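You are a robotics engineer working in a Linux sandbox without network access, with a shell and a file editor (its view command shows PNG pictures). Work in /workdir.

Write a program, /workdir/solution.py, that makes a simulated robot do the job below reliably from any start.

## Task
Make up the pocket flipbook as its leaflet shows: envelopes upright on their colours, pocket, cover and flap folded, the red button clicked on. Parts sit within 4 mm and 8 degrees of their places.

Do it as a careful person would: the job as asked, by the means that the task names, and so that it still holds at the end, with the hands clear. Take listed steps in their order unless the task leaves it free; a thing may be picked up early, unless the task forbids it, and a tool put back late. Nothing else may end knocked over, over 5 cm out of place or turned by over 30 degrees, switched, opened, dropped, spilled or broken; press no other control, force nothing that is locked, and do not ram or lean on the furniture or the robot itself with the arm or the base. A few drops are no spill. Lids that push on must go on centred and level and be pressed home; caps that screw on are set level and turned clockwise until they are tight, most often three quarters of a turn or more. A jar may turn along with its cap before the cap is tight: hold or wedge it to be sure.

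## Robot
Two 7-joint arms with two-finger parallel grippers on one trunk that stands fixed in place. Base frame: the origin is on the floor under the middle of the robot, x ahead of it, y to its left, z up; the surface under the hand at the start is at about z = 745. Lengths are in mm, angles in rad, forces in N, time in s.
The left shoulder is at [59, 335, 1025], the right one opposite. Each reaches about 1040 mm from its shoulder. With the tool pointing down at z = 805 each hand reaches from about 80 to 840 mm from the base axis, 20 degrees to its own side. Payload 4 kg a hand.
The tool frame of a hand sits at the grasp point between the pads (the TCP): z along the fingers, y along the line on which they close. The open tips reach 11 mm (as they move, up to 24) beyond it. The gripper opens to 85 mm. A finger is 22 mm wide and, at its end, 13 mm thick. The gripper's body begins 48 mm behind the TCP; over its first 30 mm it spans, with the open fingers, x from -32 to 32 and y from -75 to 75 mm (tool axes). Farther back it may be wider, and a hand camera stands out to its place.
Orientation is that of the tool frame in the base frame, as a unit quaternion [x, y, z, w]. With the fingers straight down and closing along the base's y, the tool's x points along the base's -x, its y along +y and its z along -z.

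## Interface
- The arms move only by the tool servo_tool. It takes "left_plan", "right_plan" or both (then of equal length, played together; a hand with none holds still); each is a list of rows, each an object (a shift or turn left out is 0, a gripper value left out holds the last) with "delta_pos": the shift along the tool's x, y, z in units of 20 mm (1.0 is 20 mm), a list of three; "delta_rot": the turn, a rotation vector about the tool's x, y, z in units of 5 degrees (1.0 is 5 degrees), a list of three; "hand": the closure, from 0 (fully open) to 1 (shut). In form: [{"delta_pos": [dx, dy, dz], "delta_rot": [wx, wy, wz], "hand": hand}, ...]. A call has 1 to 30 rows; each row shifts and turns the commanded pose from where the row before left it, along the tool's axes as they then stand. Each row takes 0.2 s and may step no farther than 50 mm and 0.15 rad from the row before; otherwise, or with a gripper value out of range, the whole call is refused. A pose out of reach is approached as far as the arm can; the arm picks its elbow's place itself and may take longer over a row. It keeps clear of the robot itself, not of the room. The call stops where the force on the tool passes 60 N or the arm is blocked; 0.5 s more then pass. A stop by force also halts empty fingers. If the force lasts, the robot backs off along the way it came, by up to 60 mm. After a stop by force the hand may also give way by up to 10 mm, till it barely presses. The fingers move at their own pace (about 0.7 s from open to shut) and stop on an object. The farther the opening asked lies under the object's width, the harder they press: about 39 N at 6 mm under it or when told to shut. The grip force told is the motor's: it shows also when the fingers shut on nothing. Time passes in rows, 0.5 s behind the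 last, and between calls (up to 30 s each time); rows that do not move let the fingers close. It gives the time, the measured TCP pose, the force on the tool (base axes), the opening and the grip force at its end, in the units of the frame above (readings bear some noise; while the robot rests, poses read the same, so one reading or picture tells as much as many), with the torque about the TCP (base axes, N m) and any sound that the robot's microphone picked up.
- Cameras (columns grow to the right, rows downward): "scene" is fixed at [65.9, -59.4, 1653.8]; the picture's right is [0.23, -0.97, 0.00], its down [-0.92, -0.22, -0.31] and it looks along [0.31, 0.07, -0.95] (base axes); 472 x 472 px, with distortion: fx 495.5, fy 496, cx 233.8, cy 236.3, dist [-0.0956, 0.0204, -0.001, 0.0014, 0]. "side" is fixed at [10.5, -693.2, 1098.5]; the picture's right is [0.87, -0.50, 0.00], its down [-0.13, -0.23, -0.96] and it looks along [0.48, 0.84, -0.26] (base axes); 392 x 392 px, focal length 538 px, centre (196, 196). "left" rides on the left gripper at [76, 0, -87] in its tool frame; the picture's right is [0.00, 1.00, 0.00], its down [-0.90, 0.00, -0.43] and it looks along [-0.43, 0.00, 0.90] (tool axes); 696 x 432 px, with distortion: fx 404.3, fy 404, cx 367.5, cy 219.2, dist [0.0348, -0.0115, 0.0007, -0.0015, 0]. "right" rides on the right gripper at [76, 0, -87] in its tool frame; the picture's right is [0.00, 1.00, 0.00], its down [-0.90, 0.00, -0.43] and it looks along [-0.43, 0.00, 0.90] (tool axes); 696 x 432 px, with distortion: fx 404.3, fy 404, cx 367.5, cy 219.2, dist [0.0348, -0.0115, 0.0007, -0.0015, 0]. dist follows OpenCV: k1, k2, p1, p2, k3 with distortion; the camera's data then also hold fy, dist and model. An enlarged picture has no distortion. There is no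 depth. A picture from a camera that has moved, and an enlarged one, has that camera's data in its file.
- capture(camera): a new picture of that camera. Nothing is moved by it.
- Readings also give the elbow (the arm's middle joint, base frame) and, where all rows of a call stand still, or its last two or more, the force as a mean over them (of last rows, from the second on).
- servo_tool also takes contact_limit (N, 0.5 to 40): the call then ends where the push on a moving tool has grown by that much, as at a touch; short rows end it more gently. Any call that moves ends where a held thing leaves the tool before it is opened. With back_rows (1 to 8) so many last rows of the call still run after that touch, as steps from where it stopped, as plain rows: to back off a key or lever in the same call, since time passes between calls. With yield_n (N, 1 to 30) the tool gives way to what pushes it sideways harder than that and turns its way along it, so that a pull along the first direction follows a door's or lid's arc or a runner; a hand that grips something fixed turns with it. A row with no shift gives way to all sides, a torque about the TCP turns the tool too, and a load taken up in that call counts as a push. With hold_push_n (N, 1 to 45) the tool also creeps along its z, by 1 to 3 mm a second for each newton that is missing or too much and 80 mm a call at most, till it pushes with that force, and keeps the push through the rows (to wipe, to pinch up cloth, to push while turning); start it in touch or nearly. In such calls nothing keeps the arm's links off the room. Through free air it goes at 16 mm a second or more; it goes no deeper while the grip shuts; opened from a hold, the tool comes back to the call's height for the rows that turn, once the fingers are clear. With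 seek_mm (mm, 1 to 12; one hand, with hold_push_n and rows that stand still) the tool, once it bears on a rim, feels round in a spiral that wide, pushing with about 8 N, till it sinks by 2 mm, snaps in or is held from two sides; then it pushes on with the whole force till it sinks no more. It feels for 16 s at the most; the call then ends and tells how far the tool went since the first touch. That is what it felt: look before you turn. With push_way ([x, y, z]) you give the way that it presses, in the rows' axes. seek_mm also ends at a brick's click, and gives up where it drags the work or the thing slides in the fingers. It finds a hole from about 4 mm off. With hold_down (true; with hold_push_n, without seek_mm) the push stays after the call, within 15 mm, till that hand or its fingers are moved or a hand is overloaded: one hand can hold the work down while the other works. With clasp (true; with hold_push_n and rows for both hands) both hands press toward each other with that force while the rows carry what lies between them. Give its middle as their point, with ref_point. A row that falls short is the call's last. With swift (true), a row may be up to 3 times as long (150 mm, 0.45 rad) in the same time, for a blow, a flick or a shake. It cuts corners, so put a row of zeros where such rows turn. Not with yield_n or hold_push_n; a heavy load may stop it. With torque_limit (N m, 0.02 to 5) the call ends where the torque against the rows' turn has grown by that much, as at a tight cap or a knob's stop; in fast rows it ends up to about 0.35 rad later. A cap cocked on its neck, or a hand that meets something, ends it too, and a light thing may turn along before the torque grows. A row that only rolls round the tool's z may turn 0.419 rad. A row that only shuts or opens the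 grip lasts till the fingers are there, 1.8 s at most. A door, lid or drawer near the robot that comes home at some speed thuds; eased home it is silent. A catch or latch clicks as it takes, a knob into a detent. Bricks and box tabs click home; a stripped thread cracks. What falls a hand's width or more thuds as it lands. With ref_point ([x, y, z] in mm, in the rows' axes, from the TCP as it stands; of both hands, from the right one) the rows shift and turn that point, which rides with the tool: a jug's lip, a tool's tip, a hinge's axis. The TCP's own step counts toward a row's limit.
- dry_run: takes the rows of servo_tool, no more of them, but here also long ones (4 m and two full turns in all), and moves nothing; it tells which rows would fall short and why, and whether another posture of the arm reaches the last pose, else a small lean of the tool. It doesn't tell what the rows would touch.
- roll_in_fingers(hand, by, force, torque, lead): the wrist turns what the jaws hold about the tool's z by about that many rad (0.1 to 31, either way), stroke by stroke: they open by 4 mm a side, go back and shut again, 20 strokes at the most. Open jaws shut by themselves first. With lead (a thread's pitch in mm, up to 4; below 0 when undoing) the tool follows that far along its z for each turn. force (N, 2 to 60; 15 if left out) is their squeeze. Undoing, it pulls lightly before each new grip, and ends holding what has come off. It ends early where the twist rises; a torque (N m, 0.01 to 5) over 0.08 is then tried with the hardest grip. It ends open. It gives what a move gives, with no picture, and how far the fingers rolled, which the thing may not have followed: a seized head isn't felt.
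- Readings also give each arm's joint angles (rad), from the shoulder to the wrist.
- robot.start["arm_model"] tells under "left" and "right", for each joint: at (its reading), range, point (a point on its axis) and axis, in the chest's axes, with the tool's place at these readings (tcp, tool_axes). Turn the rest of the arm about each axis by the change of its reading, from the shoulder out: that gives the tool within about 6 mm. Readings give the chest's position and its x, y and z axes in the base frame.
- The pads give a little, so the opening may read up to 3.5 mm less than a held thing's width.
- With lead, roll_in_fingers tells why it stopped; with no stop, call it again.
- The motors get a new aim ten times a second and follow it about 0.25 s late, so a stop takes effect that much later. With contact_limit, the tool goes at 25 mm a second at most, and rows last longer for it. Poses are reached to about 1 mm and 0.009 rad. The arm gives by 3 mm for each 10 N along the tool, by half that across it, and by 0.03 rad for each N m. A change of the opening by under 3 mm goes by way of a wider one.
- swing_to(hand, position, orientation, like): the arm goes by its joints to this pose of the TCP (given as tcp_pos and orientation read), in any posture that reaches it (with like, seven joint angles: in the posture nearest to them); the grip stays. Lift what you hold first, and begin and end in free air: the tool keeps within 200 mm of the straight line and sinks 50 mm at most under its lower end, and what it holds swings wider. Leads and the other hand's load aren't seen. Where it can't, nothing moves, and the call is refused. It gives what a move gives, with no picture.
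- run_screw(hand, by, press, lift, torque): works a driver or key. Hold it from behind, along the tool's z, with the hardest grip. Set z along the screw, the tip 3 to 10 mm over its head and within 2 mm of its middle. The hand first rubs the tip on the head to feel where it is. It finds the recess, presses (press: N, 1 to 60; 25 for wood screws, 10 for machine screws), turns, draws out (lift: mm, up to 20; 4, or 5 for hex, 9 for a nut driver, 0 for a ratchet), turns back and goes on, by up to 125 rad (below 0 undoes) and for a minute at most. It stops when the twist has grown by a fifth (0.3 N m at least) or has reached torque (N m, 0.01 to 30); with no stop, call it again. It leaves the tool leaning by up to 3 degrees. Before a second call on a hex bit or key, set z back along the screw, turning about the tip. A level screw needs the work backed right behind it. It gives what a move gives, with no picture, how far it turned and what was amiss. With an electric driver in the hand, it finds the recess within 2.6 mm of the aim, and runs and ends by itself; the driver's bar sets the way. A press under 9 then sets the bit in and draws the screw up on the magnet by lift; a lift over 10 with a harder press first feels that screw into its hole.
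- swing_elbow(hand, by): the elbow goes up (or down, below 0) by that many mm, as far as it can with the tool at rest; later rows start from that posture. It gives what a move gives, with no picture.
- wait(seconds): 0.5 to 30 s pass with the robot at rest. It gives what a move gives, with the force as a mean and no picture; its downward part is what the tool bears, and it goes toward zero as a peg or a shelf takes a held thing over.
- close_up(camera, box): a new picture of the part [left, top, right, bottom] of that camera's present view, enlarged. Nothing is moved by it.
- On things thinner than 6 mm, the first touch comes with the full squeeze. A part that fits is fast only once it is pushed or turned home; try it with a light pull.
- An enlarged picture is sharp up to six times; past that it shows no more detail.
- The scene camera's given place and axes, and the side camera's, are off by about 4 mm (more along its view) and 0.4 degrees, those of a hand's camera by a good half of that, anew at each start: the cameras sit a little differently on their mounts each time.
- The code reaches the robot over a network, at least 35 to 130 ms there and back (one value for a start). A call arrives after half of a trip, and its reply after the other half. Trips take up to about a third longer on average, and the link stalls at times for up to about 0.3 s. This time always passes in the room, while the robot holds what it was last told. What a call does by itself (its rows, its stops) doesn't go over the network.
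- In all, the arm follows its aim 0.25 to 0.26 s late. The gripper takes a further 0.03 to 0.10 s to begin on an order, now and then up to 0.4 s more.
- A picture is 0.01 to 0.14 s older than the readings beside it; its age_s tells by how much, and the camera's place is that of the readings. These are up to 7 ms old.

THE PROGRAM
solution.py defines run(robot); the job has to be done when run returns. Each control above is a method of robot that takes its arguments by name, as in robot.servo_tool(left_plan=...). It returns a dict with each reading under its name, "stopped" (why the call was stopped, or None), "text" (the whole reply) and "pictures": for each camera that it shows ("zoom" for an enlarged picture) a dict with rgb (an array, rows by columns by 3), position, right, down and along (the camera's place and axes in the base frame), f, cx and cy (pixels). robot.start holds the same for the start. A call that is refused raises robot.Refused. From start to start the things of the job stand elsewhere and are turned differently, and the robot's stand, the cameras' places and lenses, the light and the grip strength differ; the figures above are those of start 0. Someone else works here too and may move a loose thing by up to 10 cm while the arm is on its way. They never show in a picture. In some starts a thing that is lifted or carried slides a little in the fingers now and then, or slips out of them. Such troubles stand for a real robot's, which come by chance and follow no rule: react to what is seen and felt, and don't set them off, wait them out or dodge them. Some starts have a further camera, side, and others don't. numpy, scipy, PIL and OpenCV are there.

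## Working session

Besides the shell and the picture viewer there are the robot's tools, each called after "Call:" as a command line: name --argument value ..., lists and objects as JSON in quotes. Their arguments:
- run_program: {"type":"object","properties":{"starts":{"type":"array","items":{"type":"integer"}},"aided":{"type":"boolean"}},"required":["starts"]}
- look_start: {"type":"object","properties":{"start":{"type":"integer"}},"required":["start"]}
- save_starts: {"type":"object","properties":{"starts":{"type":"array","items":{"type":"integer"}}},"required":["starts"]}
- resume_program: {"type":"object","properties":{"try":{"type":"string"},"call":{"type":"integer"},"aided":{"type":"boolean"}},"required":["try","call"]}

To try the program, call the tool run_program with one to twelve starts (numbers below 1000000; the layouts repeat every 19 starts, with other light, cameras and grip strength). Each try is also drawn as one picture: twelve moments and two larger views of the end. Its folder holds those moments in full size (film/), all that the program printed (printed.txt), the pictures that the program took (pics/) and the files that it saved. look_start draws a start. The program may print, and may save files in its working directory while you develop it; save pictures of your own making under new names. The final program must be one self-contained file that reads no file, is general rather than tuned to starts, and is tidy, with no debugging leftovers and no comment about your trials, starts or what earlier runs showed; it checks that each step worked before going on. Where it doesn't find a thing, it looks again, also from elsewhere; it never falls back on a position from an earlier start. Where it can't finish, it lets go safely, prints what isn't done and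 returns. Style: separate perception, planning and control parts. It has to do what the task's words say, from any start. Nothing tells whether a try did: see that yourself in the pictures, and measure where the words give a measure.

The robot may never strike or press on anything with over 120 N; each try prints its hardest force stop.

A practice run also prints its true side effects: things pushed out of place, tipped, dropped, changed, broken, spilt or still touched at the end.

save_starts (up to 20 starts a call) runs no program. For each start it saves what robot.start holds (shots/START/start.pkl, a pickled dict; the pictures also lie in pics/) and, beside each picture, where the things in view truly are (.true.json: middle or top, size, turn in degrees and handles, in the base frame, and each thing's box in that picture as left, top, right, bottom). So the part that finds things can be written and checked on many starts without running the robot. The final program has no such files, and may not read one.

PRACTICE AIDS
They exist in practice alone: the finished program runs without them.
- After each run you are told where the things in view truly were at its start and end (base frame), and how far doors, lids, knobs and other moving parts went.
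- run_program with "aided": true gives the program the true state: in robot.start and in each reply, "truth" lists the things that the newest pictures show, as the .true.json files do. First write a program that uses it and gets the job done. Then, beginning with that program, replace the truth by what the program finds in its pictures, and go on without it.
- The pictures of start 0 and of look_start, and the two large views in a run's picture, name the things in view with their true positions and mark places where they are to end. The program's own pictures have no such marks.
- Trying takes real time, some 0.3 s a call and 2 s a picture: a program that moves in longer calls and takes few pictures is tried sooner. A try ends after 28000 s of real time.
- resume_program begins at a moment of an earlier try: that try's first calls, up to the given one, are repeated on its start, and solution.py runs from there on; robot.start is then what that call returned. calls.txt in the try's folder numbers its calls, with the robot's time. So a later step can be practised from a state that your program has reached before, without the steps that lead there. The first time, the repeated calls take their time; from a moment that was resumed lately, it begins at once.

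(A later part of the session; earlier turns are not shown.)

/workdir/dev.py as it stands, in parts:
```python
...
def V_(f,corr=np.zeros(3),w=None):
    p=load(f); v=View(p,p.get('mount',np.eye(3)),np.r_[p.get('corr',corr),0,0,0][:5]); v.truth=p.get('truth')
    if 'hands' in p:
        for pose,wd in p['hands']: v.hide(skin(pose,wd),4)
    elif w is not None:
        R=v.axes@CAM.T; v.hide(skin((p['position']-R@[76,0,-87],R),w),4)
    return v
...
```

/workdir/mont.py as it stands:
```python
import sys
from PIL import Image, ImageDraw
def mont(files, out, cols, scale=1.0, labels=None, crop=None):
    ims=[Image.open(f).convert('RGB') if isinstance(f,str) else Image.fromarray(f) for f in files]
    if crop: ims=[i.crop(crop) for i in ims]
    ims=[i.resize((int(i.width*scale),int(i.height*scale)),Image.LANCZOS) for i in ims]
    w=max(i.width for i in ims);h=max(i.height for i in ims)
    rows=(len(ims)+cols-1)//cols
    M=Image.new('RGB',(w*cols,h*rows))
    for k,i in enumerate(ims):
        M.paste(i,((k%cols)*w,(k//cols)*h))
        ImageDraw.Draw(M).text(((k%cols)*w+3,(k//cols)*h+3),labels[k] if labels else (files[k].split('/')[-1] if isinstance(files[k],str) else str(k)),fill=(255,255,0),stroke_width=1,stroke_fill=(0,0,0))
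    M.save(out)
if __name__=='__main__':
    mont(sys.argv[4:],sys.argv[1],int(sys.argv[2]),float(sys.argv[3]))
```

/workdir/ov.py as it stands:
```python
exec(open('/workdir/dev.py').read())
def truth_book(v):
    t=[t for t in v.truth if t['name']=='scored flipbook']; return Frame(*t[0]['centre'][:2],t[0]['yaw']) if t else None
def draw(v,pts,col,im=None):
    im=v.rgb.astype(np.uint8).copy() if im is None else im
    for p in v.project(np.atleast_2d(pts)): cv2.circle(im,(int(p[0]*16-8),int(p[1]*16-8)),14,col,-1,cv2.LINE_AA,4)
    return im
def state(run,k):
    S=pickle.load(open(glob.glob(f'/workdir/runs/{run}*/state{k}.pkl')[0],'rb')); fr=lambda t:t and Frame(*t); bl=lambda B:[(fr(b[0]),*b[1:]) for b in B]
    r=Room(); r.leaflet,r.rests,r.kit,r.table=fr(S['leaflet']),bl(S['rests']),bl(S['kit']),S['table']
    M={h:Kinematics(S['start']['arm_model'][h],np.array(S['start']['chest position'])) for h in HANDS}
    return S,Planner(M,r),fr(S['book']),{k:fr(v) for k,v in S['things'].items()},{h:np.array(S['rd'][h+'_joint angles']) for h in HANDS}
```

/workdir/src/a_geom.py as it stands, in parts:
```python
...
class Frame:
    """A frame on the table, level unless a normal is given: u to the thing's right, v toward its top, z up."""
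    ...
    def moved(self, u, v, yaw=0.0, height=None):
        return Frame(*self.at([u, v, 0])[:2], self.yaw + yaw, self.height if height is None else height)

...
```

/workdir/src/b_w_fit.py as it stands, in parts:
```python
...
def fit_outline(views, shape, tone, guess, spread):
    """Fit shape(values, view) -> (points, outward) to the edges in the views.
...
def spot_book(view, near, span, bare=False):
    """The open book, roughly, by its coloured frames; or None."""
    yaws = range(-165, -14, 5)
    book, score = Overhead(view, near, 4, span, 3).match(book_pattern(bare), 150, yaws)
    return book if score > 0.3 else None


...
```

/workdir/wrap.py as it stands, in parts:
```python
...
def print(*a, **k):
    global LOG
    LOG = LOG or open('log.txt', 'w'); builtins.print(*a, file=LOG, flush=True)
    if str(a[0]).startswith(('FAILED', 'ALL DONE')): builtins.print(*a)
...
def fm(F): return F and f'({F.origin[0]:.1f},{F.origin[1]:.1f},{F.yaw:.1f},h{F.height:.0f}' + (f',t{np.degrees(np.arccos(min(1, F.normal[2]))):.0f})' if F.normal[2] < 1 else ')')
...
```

```bash
cd /workdir && ls runs/092_start181 | grep -E "v1[4-6].*png|i2" ; python mont.py view/m.png 2 1.0 runs/092_start181/v142_right.png runs/092_start181/v145_right.png runs/092_start181/v148_right.png runs/092_start181/v159_left.png 2>&1 | tail -1; cat src/d_plan.py
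```

```text
i232_failed_side.png
i233_failed_scene.png
v142_right.png
v145_right.png
v147_right.png
v159_left.png
v161_left.png
FileNotFoundError: [Errno 2] No such file or directory: 'runs/092_start181/v148_right.png'


def fork(point, axes, width, fold):
    """The pose of open fingers whose outer one, seen from the book, has its inner tip at a point."""
    return point - axes @ [0, np.sign(axes[:, 1] @ fold.out) * width / 2, tip_reach(width)], axes


def behind(fold, axes, strip_angle, angle, reach, side):
    """The pose in which the shut fingers touch a panel's outside."""
    tips = np.array([[x, y, z] for x in (-9, 9) for y, z in ((-5, 24), (5, 24), (-12.5, 17.5), (12.5, 17.5))])
    depth = ((tips @ axes.T - lowest_tip(axes)) @ fold.along(angle + 90)).max()
    return pressing(fold.point(strip_angle, angle, reach, side, -0.5 - depth), axes)


def pinching(strip_angle, angle):
    """The pose in which the fingers pinch the raised cover."""
    return tips_at(COVER.point(strip_angle, angle, 50, COVER_SIDE, 1.6), tool(0, 90 - angle, 180))


def over_button(point, azimuth, lean):
    """The pose that holds the button with its foot at a point; the wrist and its camera lean toward the azimuth."""
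    return tips_at(np.asarray(point, float) + 4.8 * UP, tool(azimuth + 90, lean, azimuth))


def over_envelope(roll=0, pitch=0, aside=0):
    """The pose that grips an envelope, in its frame, with the tips just under it; and the opening that it then has."""
    span, axes = ENVELOPE[roll // 90 % 2], tool(roll, pitch, 90)
    return tips_at(aside * axes[:, 0] - GRIP_DEPTH * UP, axes, span), span


def finger_room(pose, span, play, ground):
    """How far each finger could go under an envelope's underside, standing this wide of it, till it met the ground."""
    x, y, z = ((ground - pose[0]) @ pose[1]).T
    beyond = np.array([-y, y]) - (span + play) / 2
    room = z - tip_reach(span) + GRIP_DEPTH + 6.5 * (beyond > PAD + 1)
    return np.where((np.abs(x) < 12.5) & (beyond > 1) & (beyond < 14), room, 4).min(1).clip(max=4)


def looking_at(point, azimuth, height=135.0):
    """An upright pose above a point, with the camera toward an azimuth."""
    return np.array([*point[:2], TABLE + height]), tool(azimuth + 90)


def parked(model):
    return looking_at([330, 430 * model.outward], 180, 275)


def calibration_poses(outward, turned):
    """Poses over the book, in its frame: the camera on the hand's own side, upright and leaning, and then in front."""
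    side = 90 + 95 * outward + turned
    return [(np.array([-30, 0, 135]), tool(side + 90)), backed(tips_at([-30, 0, 0], tool(side + 90, 22, side)), 80),
            (np.array([-30, 0, 135]), tool(5 * outward + turned))]


def flap_axes(azimuth):
    """The right hand's axes as it lays the flap down and holds it, leaning far out of the button's way."""
    return tool(azimuth + 112, 40, azimuth)


# The hands' axes, places and ways at the book, in its frame. A panel's state is (strip's angle, panel's angle).
POCKET_SIDE, COVER_SIDE, SWEEP_SIDE, FLAP_SIDE, FLAP_HOLD_SIDE = 33.0, 30.0, 42.0, -22.0, -37.0
POCKET_AXES, SWEEP_AXES = tool(75, 32, 0), tool(-7, 32, 173)
BOOK_HOLD = pressing([-4, 35, 4], tool(0, 25, 180))

POCKET_START = pressing([POCKET_SIDE, -119.5, 2.5], tool(75, 12, 0))
POCKET_STAND, POCKET_SWEEP = (
    [pressing(POCKET.point(strip, *place) - 13.5 * V, tool(75, lean, 0)) for *place, lean in way]
    for strip, way in ((10, ((90, 18, 33, 12), (90, 2, 33, 12))),
                       (90, ((105, 12, 32, 14), (120, 22, 30, 22), (135, 30, 28, 30), (150, 37, 28, 32),
                             (166, 44, 28, 32)))))
POCKET_HOLD = pressing([28, -31, 5], POCKET_AXES)
POCKET_TIP_HOLD = pressing([50, -40, 4], POCKET_AXES)
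POCKET_LEAVE = [pressing(point, POCKET_AXES) for point in ([56, -42, 6], [66, -42, 16], [72, -35, 18], [72, 20, 18])]
FLAP_HOLD = pressing([72, 20, 1], POCKET_AXES)

COVER_CREASE = fork(np.array([-141, COVER_SIDE, 0]), tool(0, 8, 180), 64, COVER)
COVER_RETURN, COVER_RAISE = (
    [fork(COVER.point(0, angle, reach, COVER_SIDE), tool(0, 25, 180), 50, COVER) for angle, reach in way]
    for way in (((55, 102), (30, 100), (6, 92)), ((10, 72), (25, 66), (40, 62), (52, 58))))
COVER_FORK = COVER_RETURN[-1]
COVER_RAISE.append(pinching(10, 86))
SPINE_BEND = [pinching(*state) for state in ((6, 104), (30, 100), (55, 100), (80, 100), (52, 98))]
PINCHED_ROOT = COVER_RAISE[-1][1].T @ (COVER.point(10, 86, 0, COVER_SIDE, 0) - COVER_RAISE[-1][0])
SPINE_PEAK = COVER.point(95, 0, 0, COVER_SIDE, 0)
COVER_ROUND, COVER_SWEEP, COVER_LAND = (
    [behind(COVER, SWEEP_AXES, *state, SWEEP_SIDE) for state in way] for way in (
        ((50, 80, 103), (50, 55, 100), (50, 52, 66), (50, 70, 54), (55, 90, 52)),
        ((62, 105, 52), (66, 115, 50), (72, 125, 48), (78, 135, 45), (84, 145, 41), (88, 152, 39), (92, 158, 37),
         (94, 162, 37)),
        ((94, 163, 27), (95, 175, 27), (95, 190, 27))))
COVER_HOLD = pressing([-13, SWEEP_SIDE, 10], SWEEP_AXES)
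COVER_RUBS, FLAP_RUBS = (1.5, 3, 4.5, 6, 8), (-1, -2, -3, 1.5, 3)
COVER_CENTRING, FLAP_CENTRING = (3.5, -2.3), (-5.8,)
GUSSET_LIFTED, GUSSET_UPRIGHT = 1.7, 3.8
COVER_PRESS = 9.0  # Much more, or a corner of the finger instead of its level edge, unhooks the envelope underneath.

PIN_LOOKS = [tips_at([u, v, 80], tool(roll, 20, 0)) for u, v, roll in ((65, -12, 75), (60, -35, 50), (80, -12, 75))]
FLAP_CREASE, FLAP_FOOT, FLAP_UPRIGHT = (fork(np.array([u, FLAP_SIDE, z]), tool(0, 16, 0), 44, FLAP)
                                        for u, z in ((95.5, 0), (58, 4), (43, 10)))
FLAP_AZIMUTHS = (-90, -105, -120)

GRIP_PLAY, GRIP_DEPTH, BUTTON_LEAN = 9.0, 2.5, 17.0
BUTTON_WIDTH = 2 * BUTTON_RADIUS
ENVELOPE_GRIPS = [*product((0, 180), (0, 7, -7, -14), [0]), *product((90, 270), [0], [0]),
                  *product(range(0, 360, 90), [0], (-11, 11))]
PROBES = [np.zeros(3)] + [radius * heading(angle + 12 * radius) for radius in (2.2, 4) for angle in range(0, 360, 60)]


def flap_sweep(azimuth):
    return [pressing(point, flap_axes(azimuth)) for point in ([80, FLAP_HOLD_SIDE, 22], [21, FLAP_HOLD_SIDE, 13])]


def flap_landing(azimuth):
    return [behind(FLAP, flap_axes(azimuth), *state, FLAP_HOLD_SIDE) for state in (
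        (50, 80, 14), (62, 100, 15), (75, 120, 16), (86, 140, 18), (93, 152, 20), (95, 160, 21), (94, 170, 21),
        (92, 185, 21))]


def button_press(azimuth):
    """The left hand's pose with the button home, while the right one holds the flap leaning toward the azimuth."""
    return over_button([*PIN[:2], BUTTON_SEAT], azimuth + 195, BUTTON_LEAN)


def stations(azimuth):
    """The runs of poses that the folding takes, as (hand, opening, poses)."""
    return [("left", 0, [BOOK_HOLD, COVER_HOLD]), ("left", 64, [COVER_CREASE]), ("left", 50, [COVER_FORK]),
            ("right", 0, [POCKET_START, POCKET_HOLD, FLAP_HOLD]), ("right", 44, [FLAP_CREASE, FLAP_UPRIGHT]),
            ("right", 0, flap_sweep(azimuth)), ("left", 18, [button_press(azimuth)])]


def thinned(points, gap):
    return points[np.unique(np.round(points / gap), axis=0, return_index=True)[1]]


@lru_cache(None)
def working_space(azimuth):
    """Points of the space that the hands take up during the folding, in the book's frame."""
    points = np.vstack([skin(pose, width) for _, width, poses in stations(azimuth) for pose in poses])
    low = points[:, 2] < 30
    return np.vstack([thinned(points[low], 3), thinned(points[~low & (points[:, 2] < LEAFLET_HEIGHT)], 14)])


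def pin_blocks(book):
    return [(book.moved(*PIN[:2]), 5, 5, PIN[2])]


def open_book_blocks(book):
    """The open book as blocks: (frame of the middle, half width, half depth, height)."""
    return [(book.moved(-46, 0), 89, 60, 10), (book.moved(65, 0), 23, 45, 14), (book.moved(27, -80), 11, 19, 13),
            (book.moved(0, -69), 39, 9, 6), *pin_blocks(book)]


def closed_book_blocks(book):
    return [(book, 45, 62, PIN[2]), *pin_blocks(book)]


def button_blocks(button):
    return [(button, BUTTON_RADIUS, BUTTON_RADIUS, BUTTON_HEIGHT)]


def envelope_blocks(envelopes):
    return [(Frame(*envelope.origin[:2], envelope.yaw), *np.divide(ENVELOPE, 2), envelope.height + ENVELOPE_THICK)
            for envelope in envelopes]


def block_gap(points, blocks):
    gaps = [np.linalg.norm(np.maximum(beyond, 0), axis=1) + np.minimum(beyond.max(1), 0)
            for frame, *size in blocks for beyond in [np.abs(frame.local(points)) - size]]
    return min((gap.min() for gap in gaps), default=np.inf)


def footprint(blocks):
    return np.vstack([frame.at(edges(corners(2 * width, 2 * depth))[0][::3]) for frame, width, depth, _ in blocks])


def shortfall(gap, wanted):
    return max(0.0, wanted - gap)


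class Room:
    """What stands round the book: the rests, the leaflet, and a kit of tall parts left of the left rest."""

    def __init__(self):
        self.leaflet, self.rests, self.kit, self.table = None, [], [], None

    def furnish(self, book, envelopes, button):
        leaflet = self.leaflet
        self.rests = [(Frame(*e.origin[:2], e.yaw), 26, 40, REST_TOP) for e in envelopes if e.height == REST_TOP]
        known = [footprint(open_book_blocks(book) + button_blocks(button) + self.rests)]
        left = [frame.origin for frame, *_ in self.rests if book.local(frame.origin)[0] < -40]
        if left:
            self.kit = [(Frame(*np.mean(left, 0)[:2], (leaflet or book).yaw).moved(-260, 50), 200, 220, 120)]
        if leaflet:
            known.append(leaflet.at([[-LEAFLET_WIDTH / 2, 0, 0], [LEAFLET_WIDTH / 2, 0, 0]]))
        self.table = ConvexHull(np.vstack(known)[:, :2]).equations

    def gap(self, points, more=()):
        gap = block_gap(points, [*self.rests, *more])
        if self.leaflet:
            u, v, z = self.leaflet.local(points).T
            cos, sin, _ = heading(LEAFLET_LEAN)
            beyond = [np.abs(u) - LEAFLET_WIDTH / 2, z * sin - v * cos, z - LEAFLET_HEIGHT, v - 200]
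            gap = min(gap, np.max(beyond, 0).min() - LEAFLET_DOUBT)
        return gap

    def overhang(self, points):
        """How far points lie outside the part of the table that is known from the things on it."""
        return max(0.0, (np.atleast_2d(points)[:, :2] @ self.table[:, :2].T + self.table[:, 2]).max())


class Planner:
    """Chooses places, grips and routes."""

    def __init__(self, models, room):
        self.models, self.room = models, room
        self.balked = []

    def book_cost(self, book, azimuth):
        strain = sum(self.models[hand].strain([book.pose(pose) for pose in poses])
                     for hand, _, poses in stations(azimuth))
        return (strain + 2 * shortfall(self.room.gap(book.at(working_space(azimuth))), 7)
                + 2 * shortfall(self.room.gap(footprint(open_book_blocks(book)) + 6 * UP), 3)
                + 0.5 * self.room.overhang(book.at([[-145, 30, 0], [100, -22, 0], [-43, -60, 0], [43, -60, 0]])))

    def book_place(self, book):
        """Where near its place the book leaves both hands room and reach, and the flap hand's lean for it."""
        def cost(move):
            u, v, yaw, azimuth = move
            if np.hypot(u, v) > 38 or abs(yaw) > 22 or azimuth not in FLAP_AZIMUTHS:
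                return np.inf
            return (self.book_cost(book.moved(u, v, yaw), azimuth) + 0.02 * np.hypot(u, v) + 0.06 * abs(yaw)
                    - 0.02 * azimuth)

        cost = lru_cache(None)(cost)
        best = (0, 0, 0, FLAP_AZIMUTHS[1])
        for size in (12, 6, 3):
            steps = [np.array([size * u, size * v, 0, 0]) for u in (-1, 0, 1) for v in (-1, 0, 1)]
            steps += [sign * np.array(step) for sign in (1, -1) for step in ([0, 0, size // 3 * 2, 0], [0, 0, 0, 15])]
            while (better := min((tuple(best + step) for step in steps), key=cost)) != best \
                    and cost(better) < cost(best):
                best = better
        stay = min(((0, 0, 0, azimuth) for azimuth in FLAP_AZIMUTHS), key=cost)
        if cost(stay) < cost(best) + 2:
            best = stay
        return book.moved(*best[:3]), int(best[3])

    def worth_sliding(self, book, goal, azimuth):
        return not book.near(goal, 3, 2) and self.book_cost(book, azimuth) > self.book_cost(goal, azimuth) + 2

    def slide_grip(self, book, goal):
        """The hand, and its pose in the book's frame, that can drag the book to a goal."""
        def cost(choice):
            hand, grip = choice
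            poses = [frame.pose(grip) for frame in (book, goal)]
            return (self.models[hand].strain([raised(poses[0], 80), *poses])
                    + sum(shortfall(self.room.gap(skin(pose, FULL_OPEN)[::5]), 10) for pose in poses))

        return min(product(HANDS, [tips_at([-5, 0, CARD_TOP], tool(roll), FULL_OPEN) for roll in (-90, 90)]), key=cost)

    def balks(self, pose):
        """How many grips like this one have failed."""
        return sum(np.linalg.norm(position - pose[0]) < 8 and angle_between(axes, pose[1]) < 0.5
                   for position, axes in self.balked)

    def envelope_grip(self, envelope, target, ground, clinging):
        """The hand, its pose in the envelope's frame, and its span, that suit both the envelope and its place.

        An envelope that may cling to a patch is rather taken across its depth, as it can then be peeled off.
        """
        def rooms(grip, span):
            return (finger_room(envelope.pose(grip), span, play, ground) for play in (GRIP_PLAY, 0))

        def cost(choice):
            hand, (roll, pitch, aside) = choice
            model, (grip, span) = self.models[hand], over_envelope(roll, pitch, aside)
            pick, place = envelope.pose(grip), target.pose(grip)
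            opened, closed = rooms(grip, span)
            room = min(*opened, *closed)
            return (model.strain([raised(pick, 75), pick, place]) - 0.004 * model.outward * pick[0][1]
                    + 2 * (roll != 0) + 0.3 * abs(pitch) + 0.1 * abs(aside) + 6 * self.balks(pick)
                    + 2 * shortfall(room, 2) + 10 * shortfall(room, -0.5) + 8 * shortfall(min(closed - opened), -0.5)
                    + 5 * shortfall(finger_room(place, span, 0, ground).min(), -4)
                    + 8 * (clinging and span == ENVELOPE[0])
                    + shortfall(self.room.gap(skin(pick, span + GRIP_PLAY)[::5] + 15 * UP), 3))

        ground = np.vstack([ground, Frame(*envelope.origin[:2], 0).at(sheet(120, 120, 0))])
        hand, style = min(product(self.models, ENVELOPE_GRIPS), key=cost)
        grip, span = over_envelope(*style)
        return hand, backed(grip, np.clip(GRIP_DEPTH - np.min([*rooms(grip, span)]), 0, GRIP_DEPTH)), span

    def look(self, point, hands, side, other=None):
        """A hand and a pose from which it sees a point well, rather with the camera toward an azimuth than not."""
        def cost(choice):
            hand, azimuth, lean = choice
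            pose = view_pose(azimuth, lean)
            crowd = shortfall(other.query(skin(pose, 60)[::5])[0].min(), 25) if other else 0
            model = self.models[hand]
            return (model.strain([pose]) + 0.02 * abs(wrap(azimuth - side)) + 0.2 * lean + 2 * crowd
                    + 2 * shortfall(self.room.gap(skin(pose, 60)[::5]), 20) - 0.004 * model.outward * point[1])

        def view_pose(azimuth, lean):
            return backed(tips_at([*point[:2], TABLE], tool(azimuth + 90, lean, azimuth)), 125)

        hand, azimuth, lean = min(product(hands, range(45, 316, 45), (0, 20)), key=cost)
        return hand, view_pose(azimuth, lean)

    def button_grip(self, hands, places, lean, blocks, other=None, then=None):
        """(cost, hand, azimuth) of the best grip on the button at each of `places`, clear of the blocks beside it."""
        def cost(hand, azimuth):
            poses = [over_button(place.origin, azimuth, lean) for place in places]
            points = np.vstack([skin(pose, BUTTON_WIDTH + GRIP_PLAY) for pose in poses])
            total = self.models[hand].strain(poses + [then] if then else poses)
            total -= 0.003 * self.models[hand].outward * places[0].origin[1] * (len(hands) - 1)
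            total += 2 * shortfall(self.room.gap(points, blocks + self.room.kit), 5)
            total += 6 * self.balks(poses[0])
            if other:
                total += 2 * shortfall(other.query(points[::3], distance_upper_bound=30)[0].min(), 20)
            return total + 0.3 * angle_between(poses[0][1], then[1] if then else tool(270))

        if places[0].height:
            blocks = [block for block in blocks if block_gap(places[0].origin[None], [block]) > 1]
        return min((cost(hand, azimuth), hand, azimuth) for hand in hands for azimuth in range(0, 360, 15))

    def button_place(self, button, book, goal, azimuth):
        """Where the button is out of the folding's way and then in the left hand's reach; None if it is so now."""
        right = self.models["right"]
        sweep = [goal.pose(pose) for pose in flap_sweep(azimuth)]
        posture = right.posture(*sweep[-1], right.best_swivel(sweep)[0])
        holder = cKDTree(skin(sweep[-1], 0) if posture is None else right.body(posture, 0))
        hands, press = goal.at(working_space(azimuth)), goal.pose(button_press(azimuth))

        def crowding(place, margin):
            point = place.at([[0, 0, 5]])
            return 2 * (shortfall(block_gap(hands, button_blocks(place)), 8)
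                        + shortfall(self.room.gap(point, open_book_blocks(book) + open_book_blocks(goal)), margin))

        def reach(place):
            return self.button_grip(["left"], [place], BUTTON_LEAN, closed_book_blocks(goal), holder, press)[0]

        best, best_cost = None, crowding(button, 13) + reach(button) - 3 + shortfall(60, goal.local(button.origin)[0])
        spots = [goal.moved(u, v) for u in range(-190, -9, 15) for v in (85, 100, 115, -85, -100, -115)]
        for place in sorted(spots, key=lambda spot: np.linalg.norm(spot.origin - goal.at([-80, 90, 0]))):
            cost = crowding(place, 22) + 2 * self.room.overhang(place.origin)
            if best_cost > 1 and cost < best_cost and (cost := cost + reach(place)) < best_cost:
                best, best_cost = Frame(*place.origin[:2], 0), cost
        return best

    def swivels(self, hand, joints, poses, other):
        """The few swivels of the elbow that suit a run of poses best, coming from these joint angles."""
        model, costs = self.models[hand], {}
        for swivel in range(-20, 81, 10):
            ease = model.ease_along(poses, swivel)
            if ease > -0.2:
                postures = [model.posture(*pose, swivel) for pose in poses]
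                forearm = np.vstack([model.forearm(posture) for posture in postures])
                gap = min(self.room.gap(forearm, self.room.kit), other.query(forearm, distance_upper_bound=40)[0].min())
                costs[swivel] = (60 * shortfall(ease, 0.4) + shortfall(gap, 30) + 0.04 * abs(swivel - 30)
                                 + 2 * np.abs(postures[0] - joints).max())
        return sorted(costs, key=costs.get)[:3]

    def routes(self, hand, joints, width, poses, other):
        """Ways through the air to the first of the poses, as lists of (pose, posture), the safest first."""
        model = self.models[hand]

        def clearances(postures):
            points = np.vstack([model.body(posture, width)[::4] for posture in postures])
            return np.array([self.room.gap(points), block_gap(points, self.room.kit),
                             points[:, 2].min() - TABLE - PIN[2],
                             other.query(points, distance_upper_bound=30)[0].min()])

        off, tight = model.refined(joints, backed(model.forward(joints)[:2], 80)), []
        for swivel in self.swivels(hand, joints, poses, other):
            goal, over = (model.reaching(raised(poses[0], height), swivel) for height in (0, 90))
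            park = model.reaching(parked(model), swivel)
            aside = [np.r_[park[:4], wrist[4:]] for wrist in (joints, goal)]
            ends = clearances([joints, goal])
            for via in ([], [over], [off], [off, over], [off, *aside, over], [*aside, over], aside):
                if all(model.ease(posture) > -0.2 for posture in via):
                    way = [(model.forward(posture)[:2], posture) for posture in via] + [(poses[0], goal)]
                    gaps = clearances(np.vstack([np.linspace(a, b, int(np.abs(b - a).max() / 0.15) + 3)
                                                 for a, b in zip([joints, *via], [*via, goal])]))
                    lack = np.max(np.minimum(ends - 2, 15) - gaps)
                    if lack <= 0:
                        yield way
                    elif np.all(gaps > np.minimum(ends - 6, 0)):
                        tight.append((lack, way))
        yield from (way for _, way in sorted(tight, key=lambda item: item[0]))
```

```bash
cd /workdir && python mont.py view/m.png 2 1.0 runs/092_start181/v142_right.png runs/092_start181/v145_right.png runs/092_start181/v147_right.png runs/092_start181/v159_left.png runs/092_start181/v161_left.png runs/092_start181/i232_failed_side.png; cat src/e_ctl.py
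```

```text
# ======================================================================== control

def closure(width):
    return float(np.clip(1 - width / FULL_OPEN, 0, 1))


class Arm:
    """One arm: keeps the pose that was commanded and turns waypoints into rows."""

    def __init__(self, robot, name, readings):
        self.robot, self.name, self.readings = robot, name, readings
        self.model = Kinematics(robot.start["arm_model"][name], np.array(readings["chest position"]))
        self.clicked = False
        self.sync()

    @property
    def pos(self):
        return np.array(self.readings[self.name + "_tcp_pos"], float)

    @property
    def rot(self):
        return Rotation.from_quat(self.readings[self.name + "_orientation"]).as_matrix()

    @property
    def force(self):
        return np.array(self.readings[self.name + "_ft_force"], float)

    @property
    def torque(self):
        return np.array(self.readings[self.name + "_moment"], float)

    @property
    def width(self):
        return float(self.readings[self.name + "_gripper_width"])

    @property
    def squeeze(self):
        return float(self.readings[self.name + "_finger_force"])

    @property
    def joints(self):
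        return np.array(self.readings[self.name + "_joint angles"], float)

    @property
    def tip(self):
        """Where the shut fingers are lowest."""
        return self.pos + lowest_tip(self.aim_rot)

    def holds(self, width):
        return -1.3 < self.width - width < 3 and self.squeeze > 2.5

    def sync(self):
        self.aim, self.aim_rot = self.pos, self.rot

    def trim(self):
        """With the hand unloaded, take out part of the drift that pressing leaves between command and pose."""
        self.aim = (self.aim + self.pos) / 2

    def rows(self, way, step, turn_step):
        pos, rot, rows = self.aim, self.aim_rot, []
        for goal, goal_rot in way:
            spin = Rotation.from_matrix(rot.T @ goal_rot).as_rotvec()
            count = max(1, int(np.ceil(max(np.linalg.norm(goal - pos) / step, np.linalg.norm(spin) / turn_step))))
            for _ in range(count):
                rows.append({"delta_pos": (rot.T @ (goal - pos) / count / 20).tolist(),
                             "delta_rot": (np.degrees(spin / count) / 5).tolist()})
                rot = rot @ Rotation.from_rotvec(spin / count).as_matrix()
            pos = goal
        return rows

    def play(self, rows, **limits):
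        """Run rows; True if they were stopped before their end."""
        for first in range(0, len(rows), 30):
            reply = self.robot.servo_tool(**{self.name + "_plan": rows[first:first + 30]}, **limits)
            self.readings.update(reply)
            self.clicked |= any(sound in reply["text"].partition("heard:")[2] for sound in ("snap", "click"))
            if reply["stopped"] or self.name + " hand out of reach" in reply["text"]:
                self.sync()
                return True
        return False

    def follow(self, way, step=40.0, turn_step=0.12, width=None, rest=0, **limits):
        rows = self.rows(way, step, turn_step) + [{} for _ in range(rest)]
        if width is not None:
            rows[0]["hand"] = closure(width)
        self.aim, self.aim_rot = way[-1]
        return self.play(rows, **limits)

    def go(self, pose, **options):
        return self.follow([pose], **options)

    def shift(self, by, **options):
        return self.go((self.aim + by, self.aim_rot), **options)

    def settle(self, pose, within=0.6, **options):
        """Go to a pose in free air, and take out the error with which it was reached."""
        self.go(pose, **options)
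        for _ in range(3):
            error = pose[0] - self.pos
            if np.linalg.norm(error) < within:
                break
            self.shift(0.7 * error)

    def touch(self, by, limit, step=2.0):
        """Move in a line until something is felt; True if it was."""
        start, rot, line = self.aim, self.aim_rot, unit(by)
        felt = self.shift(by, step=step, contact_limit=limit)
        if felt:
            self.aim, self.aim_rot = start + line * ((self.pos - start) @ line), rot
        return felt

    def press(self, force, way=-UP, along=(), turned=0.0, step=3.0, lead=3, stay=False):
        """Push with a force while moving through the shifts `along`; with `stay` the push lasts after the call."""
        start, rot = self.aim, self.aim_rot
        end, end_rot = start + (along[-1] if len(along) else 0), turn(UP, turned) @ rot
        rows = [{} for _ in range(lead)] + self.rows([(start + by, end_rot) for by in along], step, 0.035)
        self.play(rows, hold_push_n=force, push_way=(rot.T @ way).tolist(), **({"hold_down": True} if stay else {}))
        give = 0.15 + 0.15 * (rot[:, 2] @ way) ** 2
        self.aim, self.aim_rot = end + way * ((self.pos - end) @ way - give * (self.force @ way)), end_rot

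    def rub(self, force, way, distance):
        """Bear down and move along the work by a measured distance."""
        start = self.pos
        for _ in range(3):
            missing = distance - (self.pos - start) @ way
            if missing * np.sign(distance) > 0.2:
                self.press(force, along=[missing * way], step=0.8, lead=1)

    def hold(self, force, depth=16.0):
        """Feel for the work below, and keep bearing down on it."""
        self.touch(-depth * UP, 3)
        self.press(force, stay=True)

    def rock(self, side, degrees, **options):
        """Turn the hand about the tip of the finger on one side, so that the other finger rises."""
        pivot = self.aim + self.aim_rot @ [0, side * (self.width / 2 + PAD), tip_reach(self.width)]
        spin = turn(self.aim_rot[:, 0], side * degrees)
        self.go((pivot + spin @ (self.aim - pivot), spin @ self.aim_rot), **options)

    def level(self):
        """Bear on the ground with open fingers, and rock the hand about the one that carries till both do."""
        self.press(4, self.aim_rot[:, 2], lead=5)
        torque = self.torque @ self.rot[:, 0]
        if abs(torque) > 0.1:
            self.rock(-np.sign(torque), -3, turn_step=0.004, torque_limit=0.7 * abs(torque))
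            self.press(4, self.aim_rot[:, 2], lead=4)

    def grip(self, width):
        self.play([{"hand": closure(width)}, {}])

    def swing(self, pose, joints):
        """Go to a pose by the joints; True if it was reached."""
        self.readings.update(self.robot.swing_to(
            hand=self.name, position=pose[0].tolist(), orientation=Rotation.from_matrix(pose[1]).as_quat().tolist(),
            like=joints.tolist()))
        reached = np.linalg.norm(self.pos - pose[0]) < 10
        self.aim, self.aim_rot = pose if reached else (self.pos, self.rot)
        return reached


class Body:
    """Both arms, moved through the air clear of each other and of the room."""

    def __init__(self, robot, room):
        readings = dict(robot.start)
        self.robot = robot
        self.arms = {hand: Arm(robot, hand, readings) for hand in HANDS}
        self.planner = Planner({hand: arm.model for hand, arm in self.arms.items()}, room)

    def beside(self, arm):
        """The space that the other arm takes up."""
        other = self.arms["right" if arm.name == "left" else "left"]
        return cKDTree(other.model.body(other.joints, other.width))

    def rise(self, arm, height=50.0):
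        """Draw the fingers back along their line till they are this high."""
        missing = TABLE + height - skin((arm.pos, arm.rot), arm.width)[:, 2].min()
        if missing > 3:
            arm.go(backed((arm.pos, arm.aim_rot), missing / max(0.5, -arm.aim_rot[2, 2])), step=15)

    def travel(self, arm, poses, width=None):
        """Go to the first of the poses, in a posture that suits them all."""
        self.rise(arm)
        if width is not None and abs(width - arm.width) > 1.5:
            arm.grip(width)
        for _ in range(3):
            joints = arm.joints
            for way in self.planner.routes(arm.name, joints, arm.width, poses, self.beside(arm)):
                try:
                    if all(arm.swing(pose, posture) for pose, posture in way):
                        return
                except self.robot.Refused:
                    pass
                if np.abs(arm.joints - joints).max() > 0.02:
                    break
            else:
                break
        raise Failed(f"the {arm.name} arm found no free way")

    def approach(self, arm, pose, width, then=(), above=8.0):
        """Travel to a pose, and come down along the fingers to just above it."""
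        self.travel(arm, [backed(raised(pose, above), 70), pose, *then], width)
        arm.go(raised(pose, above), step=20)

    def park(self, arm):
        pose = parked(arm.model)
        if np.linalg.norm(arm.pos - pose[0]) > 20:
            self.travel(arm, [pose])

    def make_way(self, hand, free=HANDS):
        """The arm of this hand, with the other one parked if it is free."""
        for other in set(free) - {hand}:
            self.park(self.arms[other])
        return self.arms[hand]
```

View /workdir/view/m.png

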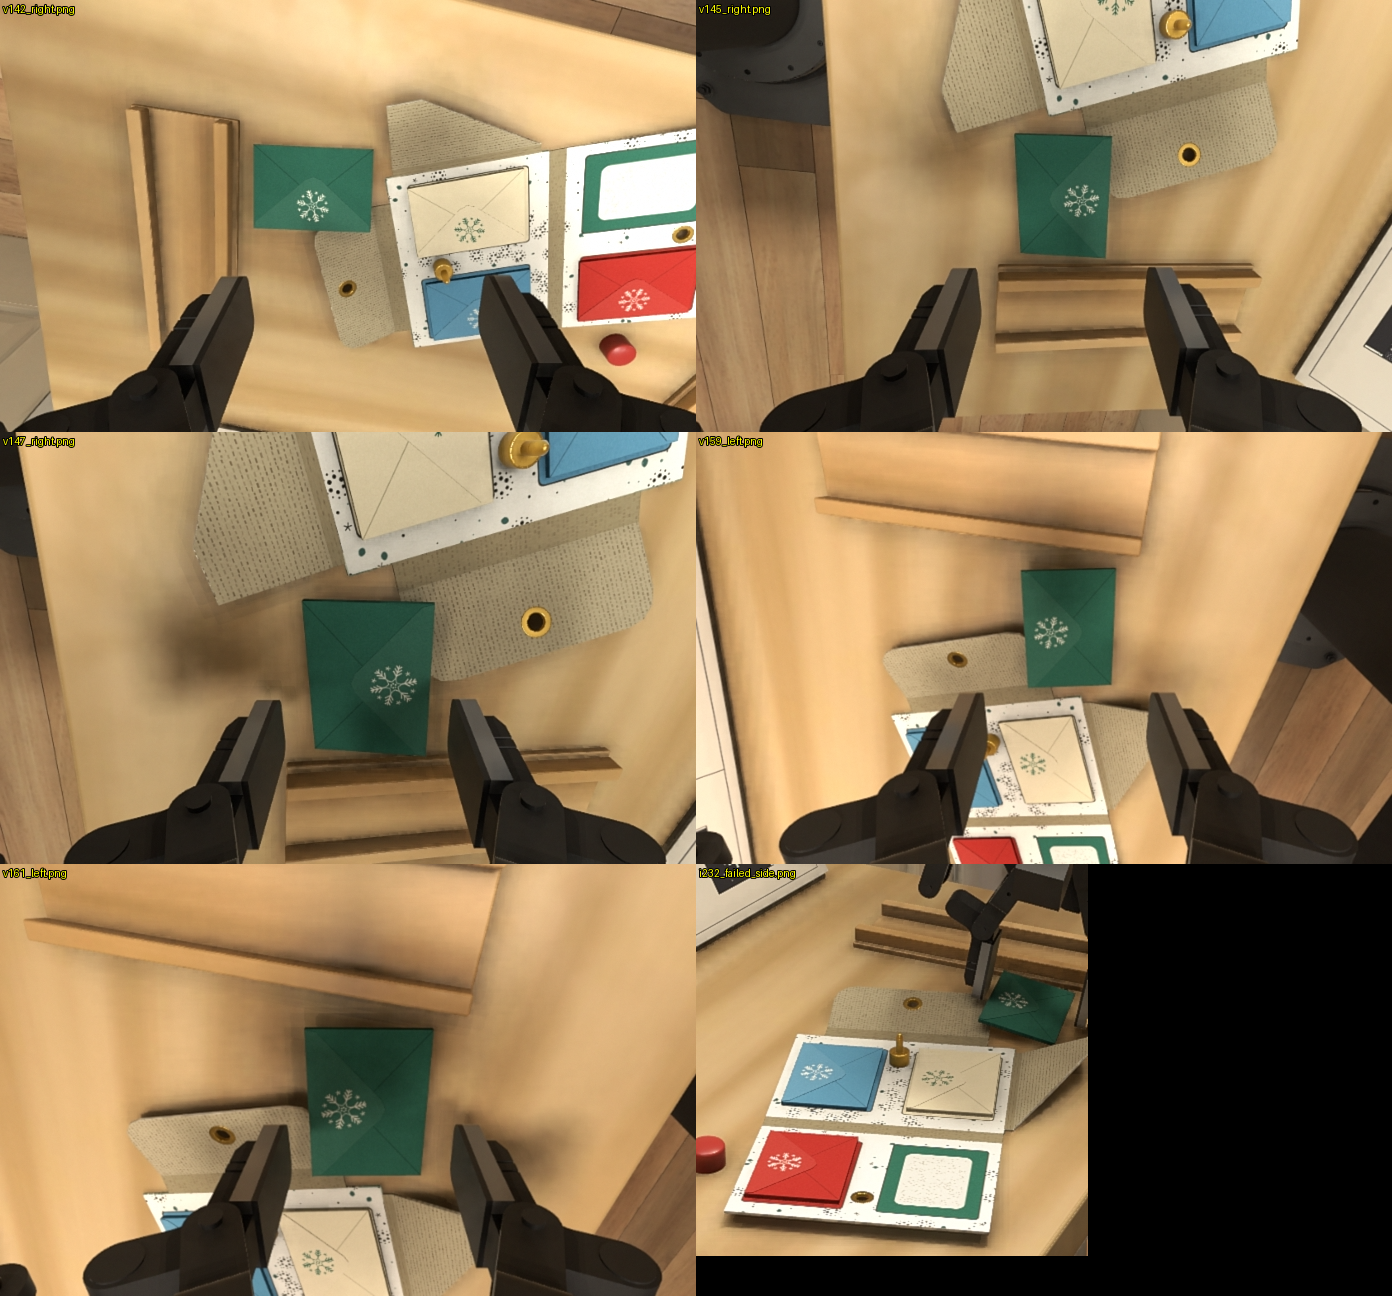

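```bash
cd /workdir && cat > t30.py <<'E'
exec(open('ov.py').read())
for n in ('v142_right','v145_right','v159_left','v172_right','v198_right','v211_left'):
    try: v=V_('runs/092_start181/'+n)
    except Exception as e: print(e); continue
    g=Frame(428.9,42.2,-67.3); r=spot_book(v,g.origin,250); print(n, r and fm(r))
    for b,a in [(g,4)]+([(r,a) for a in(4,16,30)] if r else [])+[(g.moved(0,k),4) for k in(-6,6)]:
        val,s=fit_outline([v],open_book_shape,paleness,[*b.origin[:2],b.yaw,a],[10,10,5,4]); print('  ',a,val,round(s,2))
E
python t30.py; grep -h " book True" runs/0[6-9]*/log.txt | awk '{print int($5/3)*3}' | sort -n | uniq -c; sed -n 80,140p wrap.py | cut -c1-220; cat build.py
```

```text
v142_right (424.9,41.2,-70.0)
   4 [428.94  42.17 -67.29   3.96] 1.0
   4 [428.94  42.17 -67.29   3.97] 1.0
   16 [428.94  42.17 -67.29   3.98] 1.0
   30 [428.94  42.17 -67.29   3.93] 1.0
   4 [428.94  42.17 -67.29   3.98] 1.0
   4 [436.1   45.09 -67.35 -18.16] 0.58
v145_right None
   4 [429.01  42.12 -67.27   4.  ] 0.55
   4 [429.01  42.12 -67.27   4.  ] 0.55
   4 [435.7   44.9  -67.34   4.  ] 0.47
v159_left None
   4 [428.14  44.43 -68.03   4.  ] 0.34
   4 [428.14  44.43 -68.03   4.  ] 0.34
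   4 [435.15  47.37 -67.87   4.  ] 0.31
v172_right None
   4 [427.51  42.49 -68.6    4.  ] 0.5
   4 [427.51  42.49 -68.61   4.  ] 0.5
   4 [434.32  45.14 -68.68   4.  ] 0.44
v198_right None
   4 [427.54  43.21 -68.58   4.  ] 0.64
   4 [427.54  43.21 -68.58   4.  ] 0.64
   4 [434.23  45.82 -68.63   4.  ] 0.51
v211_left None
   4 [426.95  45.13 -69.13   4.  ] 0.46
   4 [426.95  45.14 -69.13   4.  ] 0.46
   4 [434.02  47.8  -69.18   4.  ] 0.41
    624 0
    688 3
    249 6
      3 9
      2 12
      1 24
      3 60
      1 69
      1 72
      3 96
    if not t or not F: return ''
    t = min(t, key=lambda t: np.linalg.norm(t['centre'] - F.origin)); return f"err {F.local(t['centre'])[:2]} {wrap(t['yaw'] - F.yaw):.1f} z{t['centre'][2] - 746.5:.0f} t{t['tilt']}"
log(Finder, 'see', lambda s, r, a, k: print(f' {s.body.robot.n} see', a[0], r, fm(s.things[a[0]]), err(s.things[a[0]], lambda n: ('button' if a[0] == 'button' else 'hook') in n)))
log(Finder, 'still_there', lambda s, r, a, k: r or print(f' {s.body.robot.n} NOT still there', a[0]))
log(Job, 'take', lambda s, r, a, k: r or print(f' {s.body.robot.n} TAKE FAILED', a[0], len(s.planner.balked), at(a[1]), a[1].force))
log(Job, 'envelope_offset', lambda s, r, a, k: print(f' offset {r:.1f}'))
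for n in ('shows_pocket_folded', 'shows_book_shut'):
    globals()[n] = (lambda f, n: lambda *a: (r := f(*a), print('  ', n, r))[0])(globals()[n], n)
log(Finder, 'see_book', lambda s, r, a, k: print(f' {s.body.robot.n} book', r, fm(s.book), f'{s.cover_angle:.1f}', err(s.book, lambda n: n == 'scored flipbook')))
log(Finder, 'survey', lambda s, r, a, k: print(' corr', *s.eyes.corrections.values(), 'book', fm(s.book), 'leaflet', fm(s.room.leaflet)))
log(Planner, 'book_place', lambda s, r, a, k: print(' book_place', a[0].local(r[0].origin)[:2], round(wrap(r[0].yaw - a[0].yaw)), r[1], f'{s.book_cost(*r):.1f}'))
log(Planner, 'button_place', lambda s, r, a, k: print(' button_place', a[2].local(a[0].origin)[:2], r and a[2].local(r.origin)[:2]))
for n in ('find_pin', 'find_snowflake', 'measure_button'):
    def mk(f, n):
        def w(*a, **k):
            r = f(*a, **k)
            if n == 'find_pin' or k.get('held'): print('  ', n, r is not None and J.book.local(getattr(r, 'origin', r)), [(t['name'][-6:], J.book.local(t['centre'])) for t in J.body.robot.truth if t['name'] in ('scored f
            elif n == 'find_snowflake' and 3 < a[3] < 50: print('   snowflake', r is not None and (r - a[2]) @ J.book.rot)
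            return r
        return w
    globals()[n] = mk(globals()[n], n)
def state():
    f = J.finder; fr = lambda F: F and (*map(float, F.origin[:2]), F.yaw, F.height); bl = lambda B: [(fr(b[0]), *b[1:]) for b in B]
    return dict(lifted=f.lifted, book=fr(f.book), angle=f.cover_angle, things={k: fr(v) for k, v in f.things.items()}, corr=f.eyes.corrections, leaflet=fr(J.room.leaflet),
                rests=bl(J.room.rests), kit=bl(J.room.kit), table=J.room.table, az=J.flap_azimuth, goal=fr(J.goal), aims={h: (a.aim, a.aim_rot) for h, a in J.body.arms.items()},
                start={k: v for k, v in J.body.robot.start.items() if k in ('arm_model', 'chest position')}, rd={k: v for k, v in J.left.readings.items() if k.startswith(('left_', 'right_'))},
                cams=PICS, n=J.body.robot.n)
def run(robot):
    global J, PICS
    S = pickle.loads(base64.b64decode(STATE)) if STATE else None
    if S:
        S = min(S, key=lambda s: sum(np.linalg.norm(np.subtract(s['rd'][k], robot.start[k])) for k in ('left_tcp_pos', 'right_tcp_pos') if k in robot.start))
        for k, v in {**S['start'], **S['rd']}.items(): robot.start.setdefault(k, v)
    tap = Tap(robot, S['n'] if S else 0); J = Job(tap)
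    PICS = S['cams'] if S else {c: {**p, 'rgb': p['rgb'].shape} for c, p in robot.start['pictures'].items() if c in ('side', 'scene')}
    for c, p in PICS.items(): CAMS[c] = View({**p, 'rgb': np.zeros(p['rgb'])}, np.eye(3), np.zeros(5))
    if S:
        fr = lambda t: t and Frame(*t); f = J.finder; bl = lambda B: [(fr(b[0]), *b[1:]) for b in B]
        f.book, f.cover_angle, f.things = fr(S['book']), S['angle'], {k: fr(v) for k, v in S['things'].items()}; f.eyes.corrections.update({k: v[:5] for k, v in S['corr'].items()})
        J.room.leaflet, J.room.rests, J.room.kit, J.room.table, J.flap_azimuth = fr(S['leaflet']), bl(S['rests']), bl(S['kit']), S['table'], S['az']
        J.goal = fr(S['goal']); f.lifted = S.get('lifted', set(COLOURS[:max(0, FIRST - 2)])); f.shut = FIRST > 8
        for h, a in J.body.arms.items(): a.aim, a.aim_rot = S['aims'][h]
    log(Arm, 'settle', lambda a, r, args, k: caller(3).startswith('feel_for_pin') and k.get('within') and (info('probe', (19, 0, 20), 40), print('   true button-pin', [J.book.local(t['centre'])[:2] - J.book.local(b['cent
    if 'experiment' in globals(): return experiment(J)
    for k, (name, step) in enumerate(J.steps()):
        if k < FIRST: continue
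        if k > LAST: break
        pickle.dump(state(), open(f'state{k}.pkl', 'wb')); print(f'== {k} {name} @call {tap.n} t={J.left.readings["t"]:.0f}', flush=True)
        try: step()
        except (Failed, robot.Refused) as e:
            print('FAILED', name, e); J.book and info('failed')
            with suppress(Failed, robot.Refused): J.let_go()
            return
        if k >= 6: info(f'done{k}')
    print('ALL DONE', tap.n, J.left.readings['t'])
"""build.py final | dev [first=K from=RUN last=K watch=a,b exp=file]"""
import sys,glob,base64,pickle,re
src=''.join(open(f).read() for f in sorted(glob.glob('/workdir/src/[a-f]_*.py')))
src=re.sub(r'\n{4,}','\n\n\n',src)
o=dict(a.split('=') for a in sys.argv[2:])
if sys.argv[1]=='dev':
    first=int(o.get('first',0)); st=''
    if 'from' in o:
        fs=[f for r in o['from'].split(',') for f in sorted(glob.glob(f"/workdir/runs/{r}*/state{first}.pkl"))]; S=[pickle.load(open(f,'rb')) for f in fs]
        st=base64.b64encode(pickle.dumps(S)).decode(); print('resume',[(f.split('/')[3],s['n']) for f,s in zip(fs,S)])
    src+=f"\nFIRST={first};LAST={int(o.get('last',99))};WATCH={o.get('watch','').split(',')!r};STATE={st!r}\n"+open('/workdir/wrap.py').read()
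    if 'exp' in o: src+=open(o['exp']).read()
compile(src,'solution.py','exec'); open('/workdir/solution.py','w').write(src)
```

```bash
cd /workdir && grep " book True" runs/0[6-9]*/log.txt | awk '$6>9 || $6<-2' | cut -c1-150; cat exp_drop.py
```

```text
runs/061_start55/log.txt: 388 book True (343.8,-79.2,-108.8,h0) 25.2 err [-1.2 -0.2] -0.2 z8 t0
runs/061_start63/log.txt: 296 book True (454.6,85.2,-67.3,h0) 74.4 err [-0.6  0.7] 0.3 z8 t0
runs/061_start63/log.txt: 335 book True (457.3,85.5,-66.0,h0) 96.2 err [-0.6 -0.1] -0.0 z8 t0
runs/061_start63/log.txt: 347 book True (457.3,85.8,-65.9,h0) 96.2 err [0.1 0.7] -0.1 z8 t0
runs/061_start63/log.txt: 354 book True (458.1,86.3,-66.0,h0) 97.0 err [ 0.3 -0.2] 0.0 z8 t0
runs/064_start55/log.txt: 275 book True (464.9,-28.2,-105.8,h0) 12.4 err [-0.3  0.1] 0.8 z12 t3
runs/064_start55/log.txt: 308 book True (461.9,-31.4,-107.1,h0) 11.7 err [ 2.1 -1.3] 0.1 z12 t3
runs/064_start55/log.txt: 320 book True (463.1,-29.8,-107.6,h0) 10.5 err [ 3.7 -1.1] -0.4 z12 t3
runs/064_start55/log.txt: 332 book True (463.0,-29.9,-108.1,h0) 11.0 err [ 3.6 -0.9] -0.9 z12 t3
runs/064_start55/log.txt: 346 book True (460.6,-31.6,-108.7,h0) 14.2 err [ 1.5 -0.1] -0.3 z12 t3
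runs/076_start90/log.txt: 111 book True (384.6,-49.5,-86.4,h0) 70.9 err [0.6 1.4] -0.6 z8 t0
runs/092_start181/log.txt: 159 book True (428.2,44.2,-68.3,h0) 61.6 err [0.5 0.6] 0.3 z8 t0
runs/092_start181/log.txt: 198 book True (427.5,43.2,-68.6,h0) 61.6 err [-0.6  0.7] -0.4 z8 t0
runs/092_start181/log.txt: 211 book True (426.9,45.1,-69.1,h0) 61.1 err [0.1 0. ] 0.1 z8 t0

# own drop test: lets the button fall once over the open book and once over the closed one
DROPS = set()
_take = Job.take
def take_drop(self, name, arm, grip, span):
    r = _take(self, name, arm, grip, span)
    key = self.finder.shut
    if r and name == 'button' and key not in DROPS:
        DROPS.add(key); rng = np.random.default_rng(int(abs(self.book.origin[0]) * 1000) + key)
        if key:
            press = self.book.pose(button_press(self.flap_azimuth)); self.body.travel(arm, [raised(press, 45), press])
            uv = np.array([rng.uniform(-70, -5), rng.uniform(5, 70), 0]); arm.shift(self.book.rot @ uv, step=20)
        else:
            uv = np.array([rng.uniform(-130, 80), rng.uniform(-80, 50), 0])
            arm.shift(8 * UP); arm.shift((self.book.at(uv) - arm.pos) * [1, 1, 0], step=20)
        arm.grip(span + 3); info('drop')
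        print('   DROP', key, uv, [(self.book.local(t['centre']), t['tilt']) for t in INFO if 'button' in t['name']][:1])
        if not self.still_carried('button'): return False
    return r
Job.take = take_drop
```

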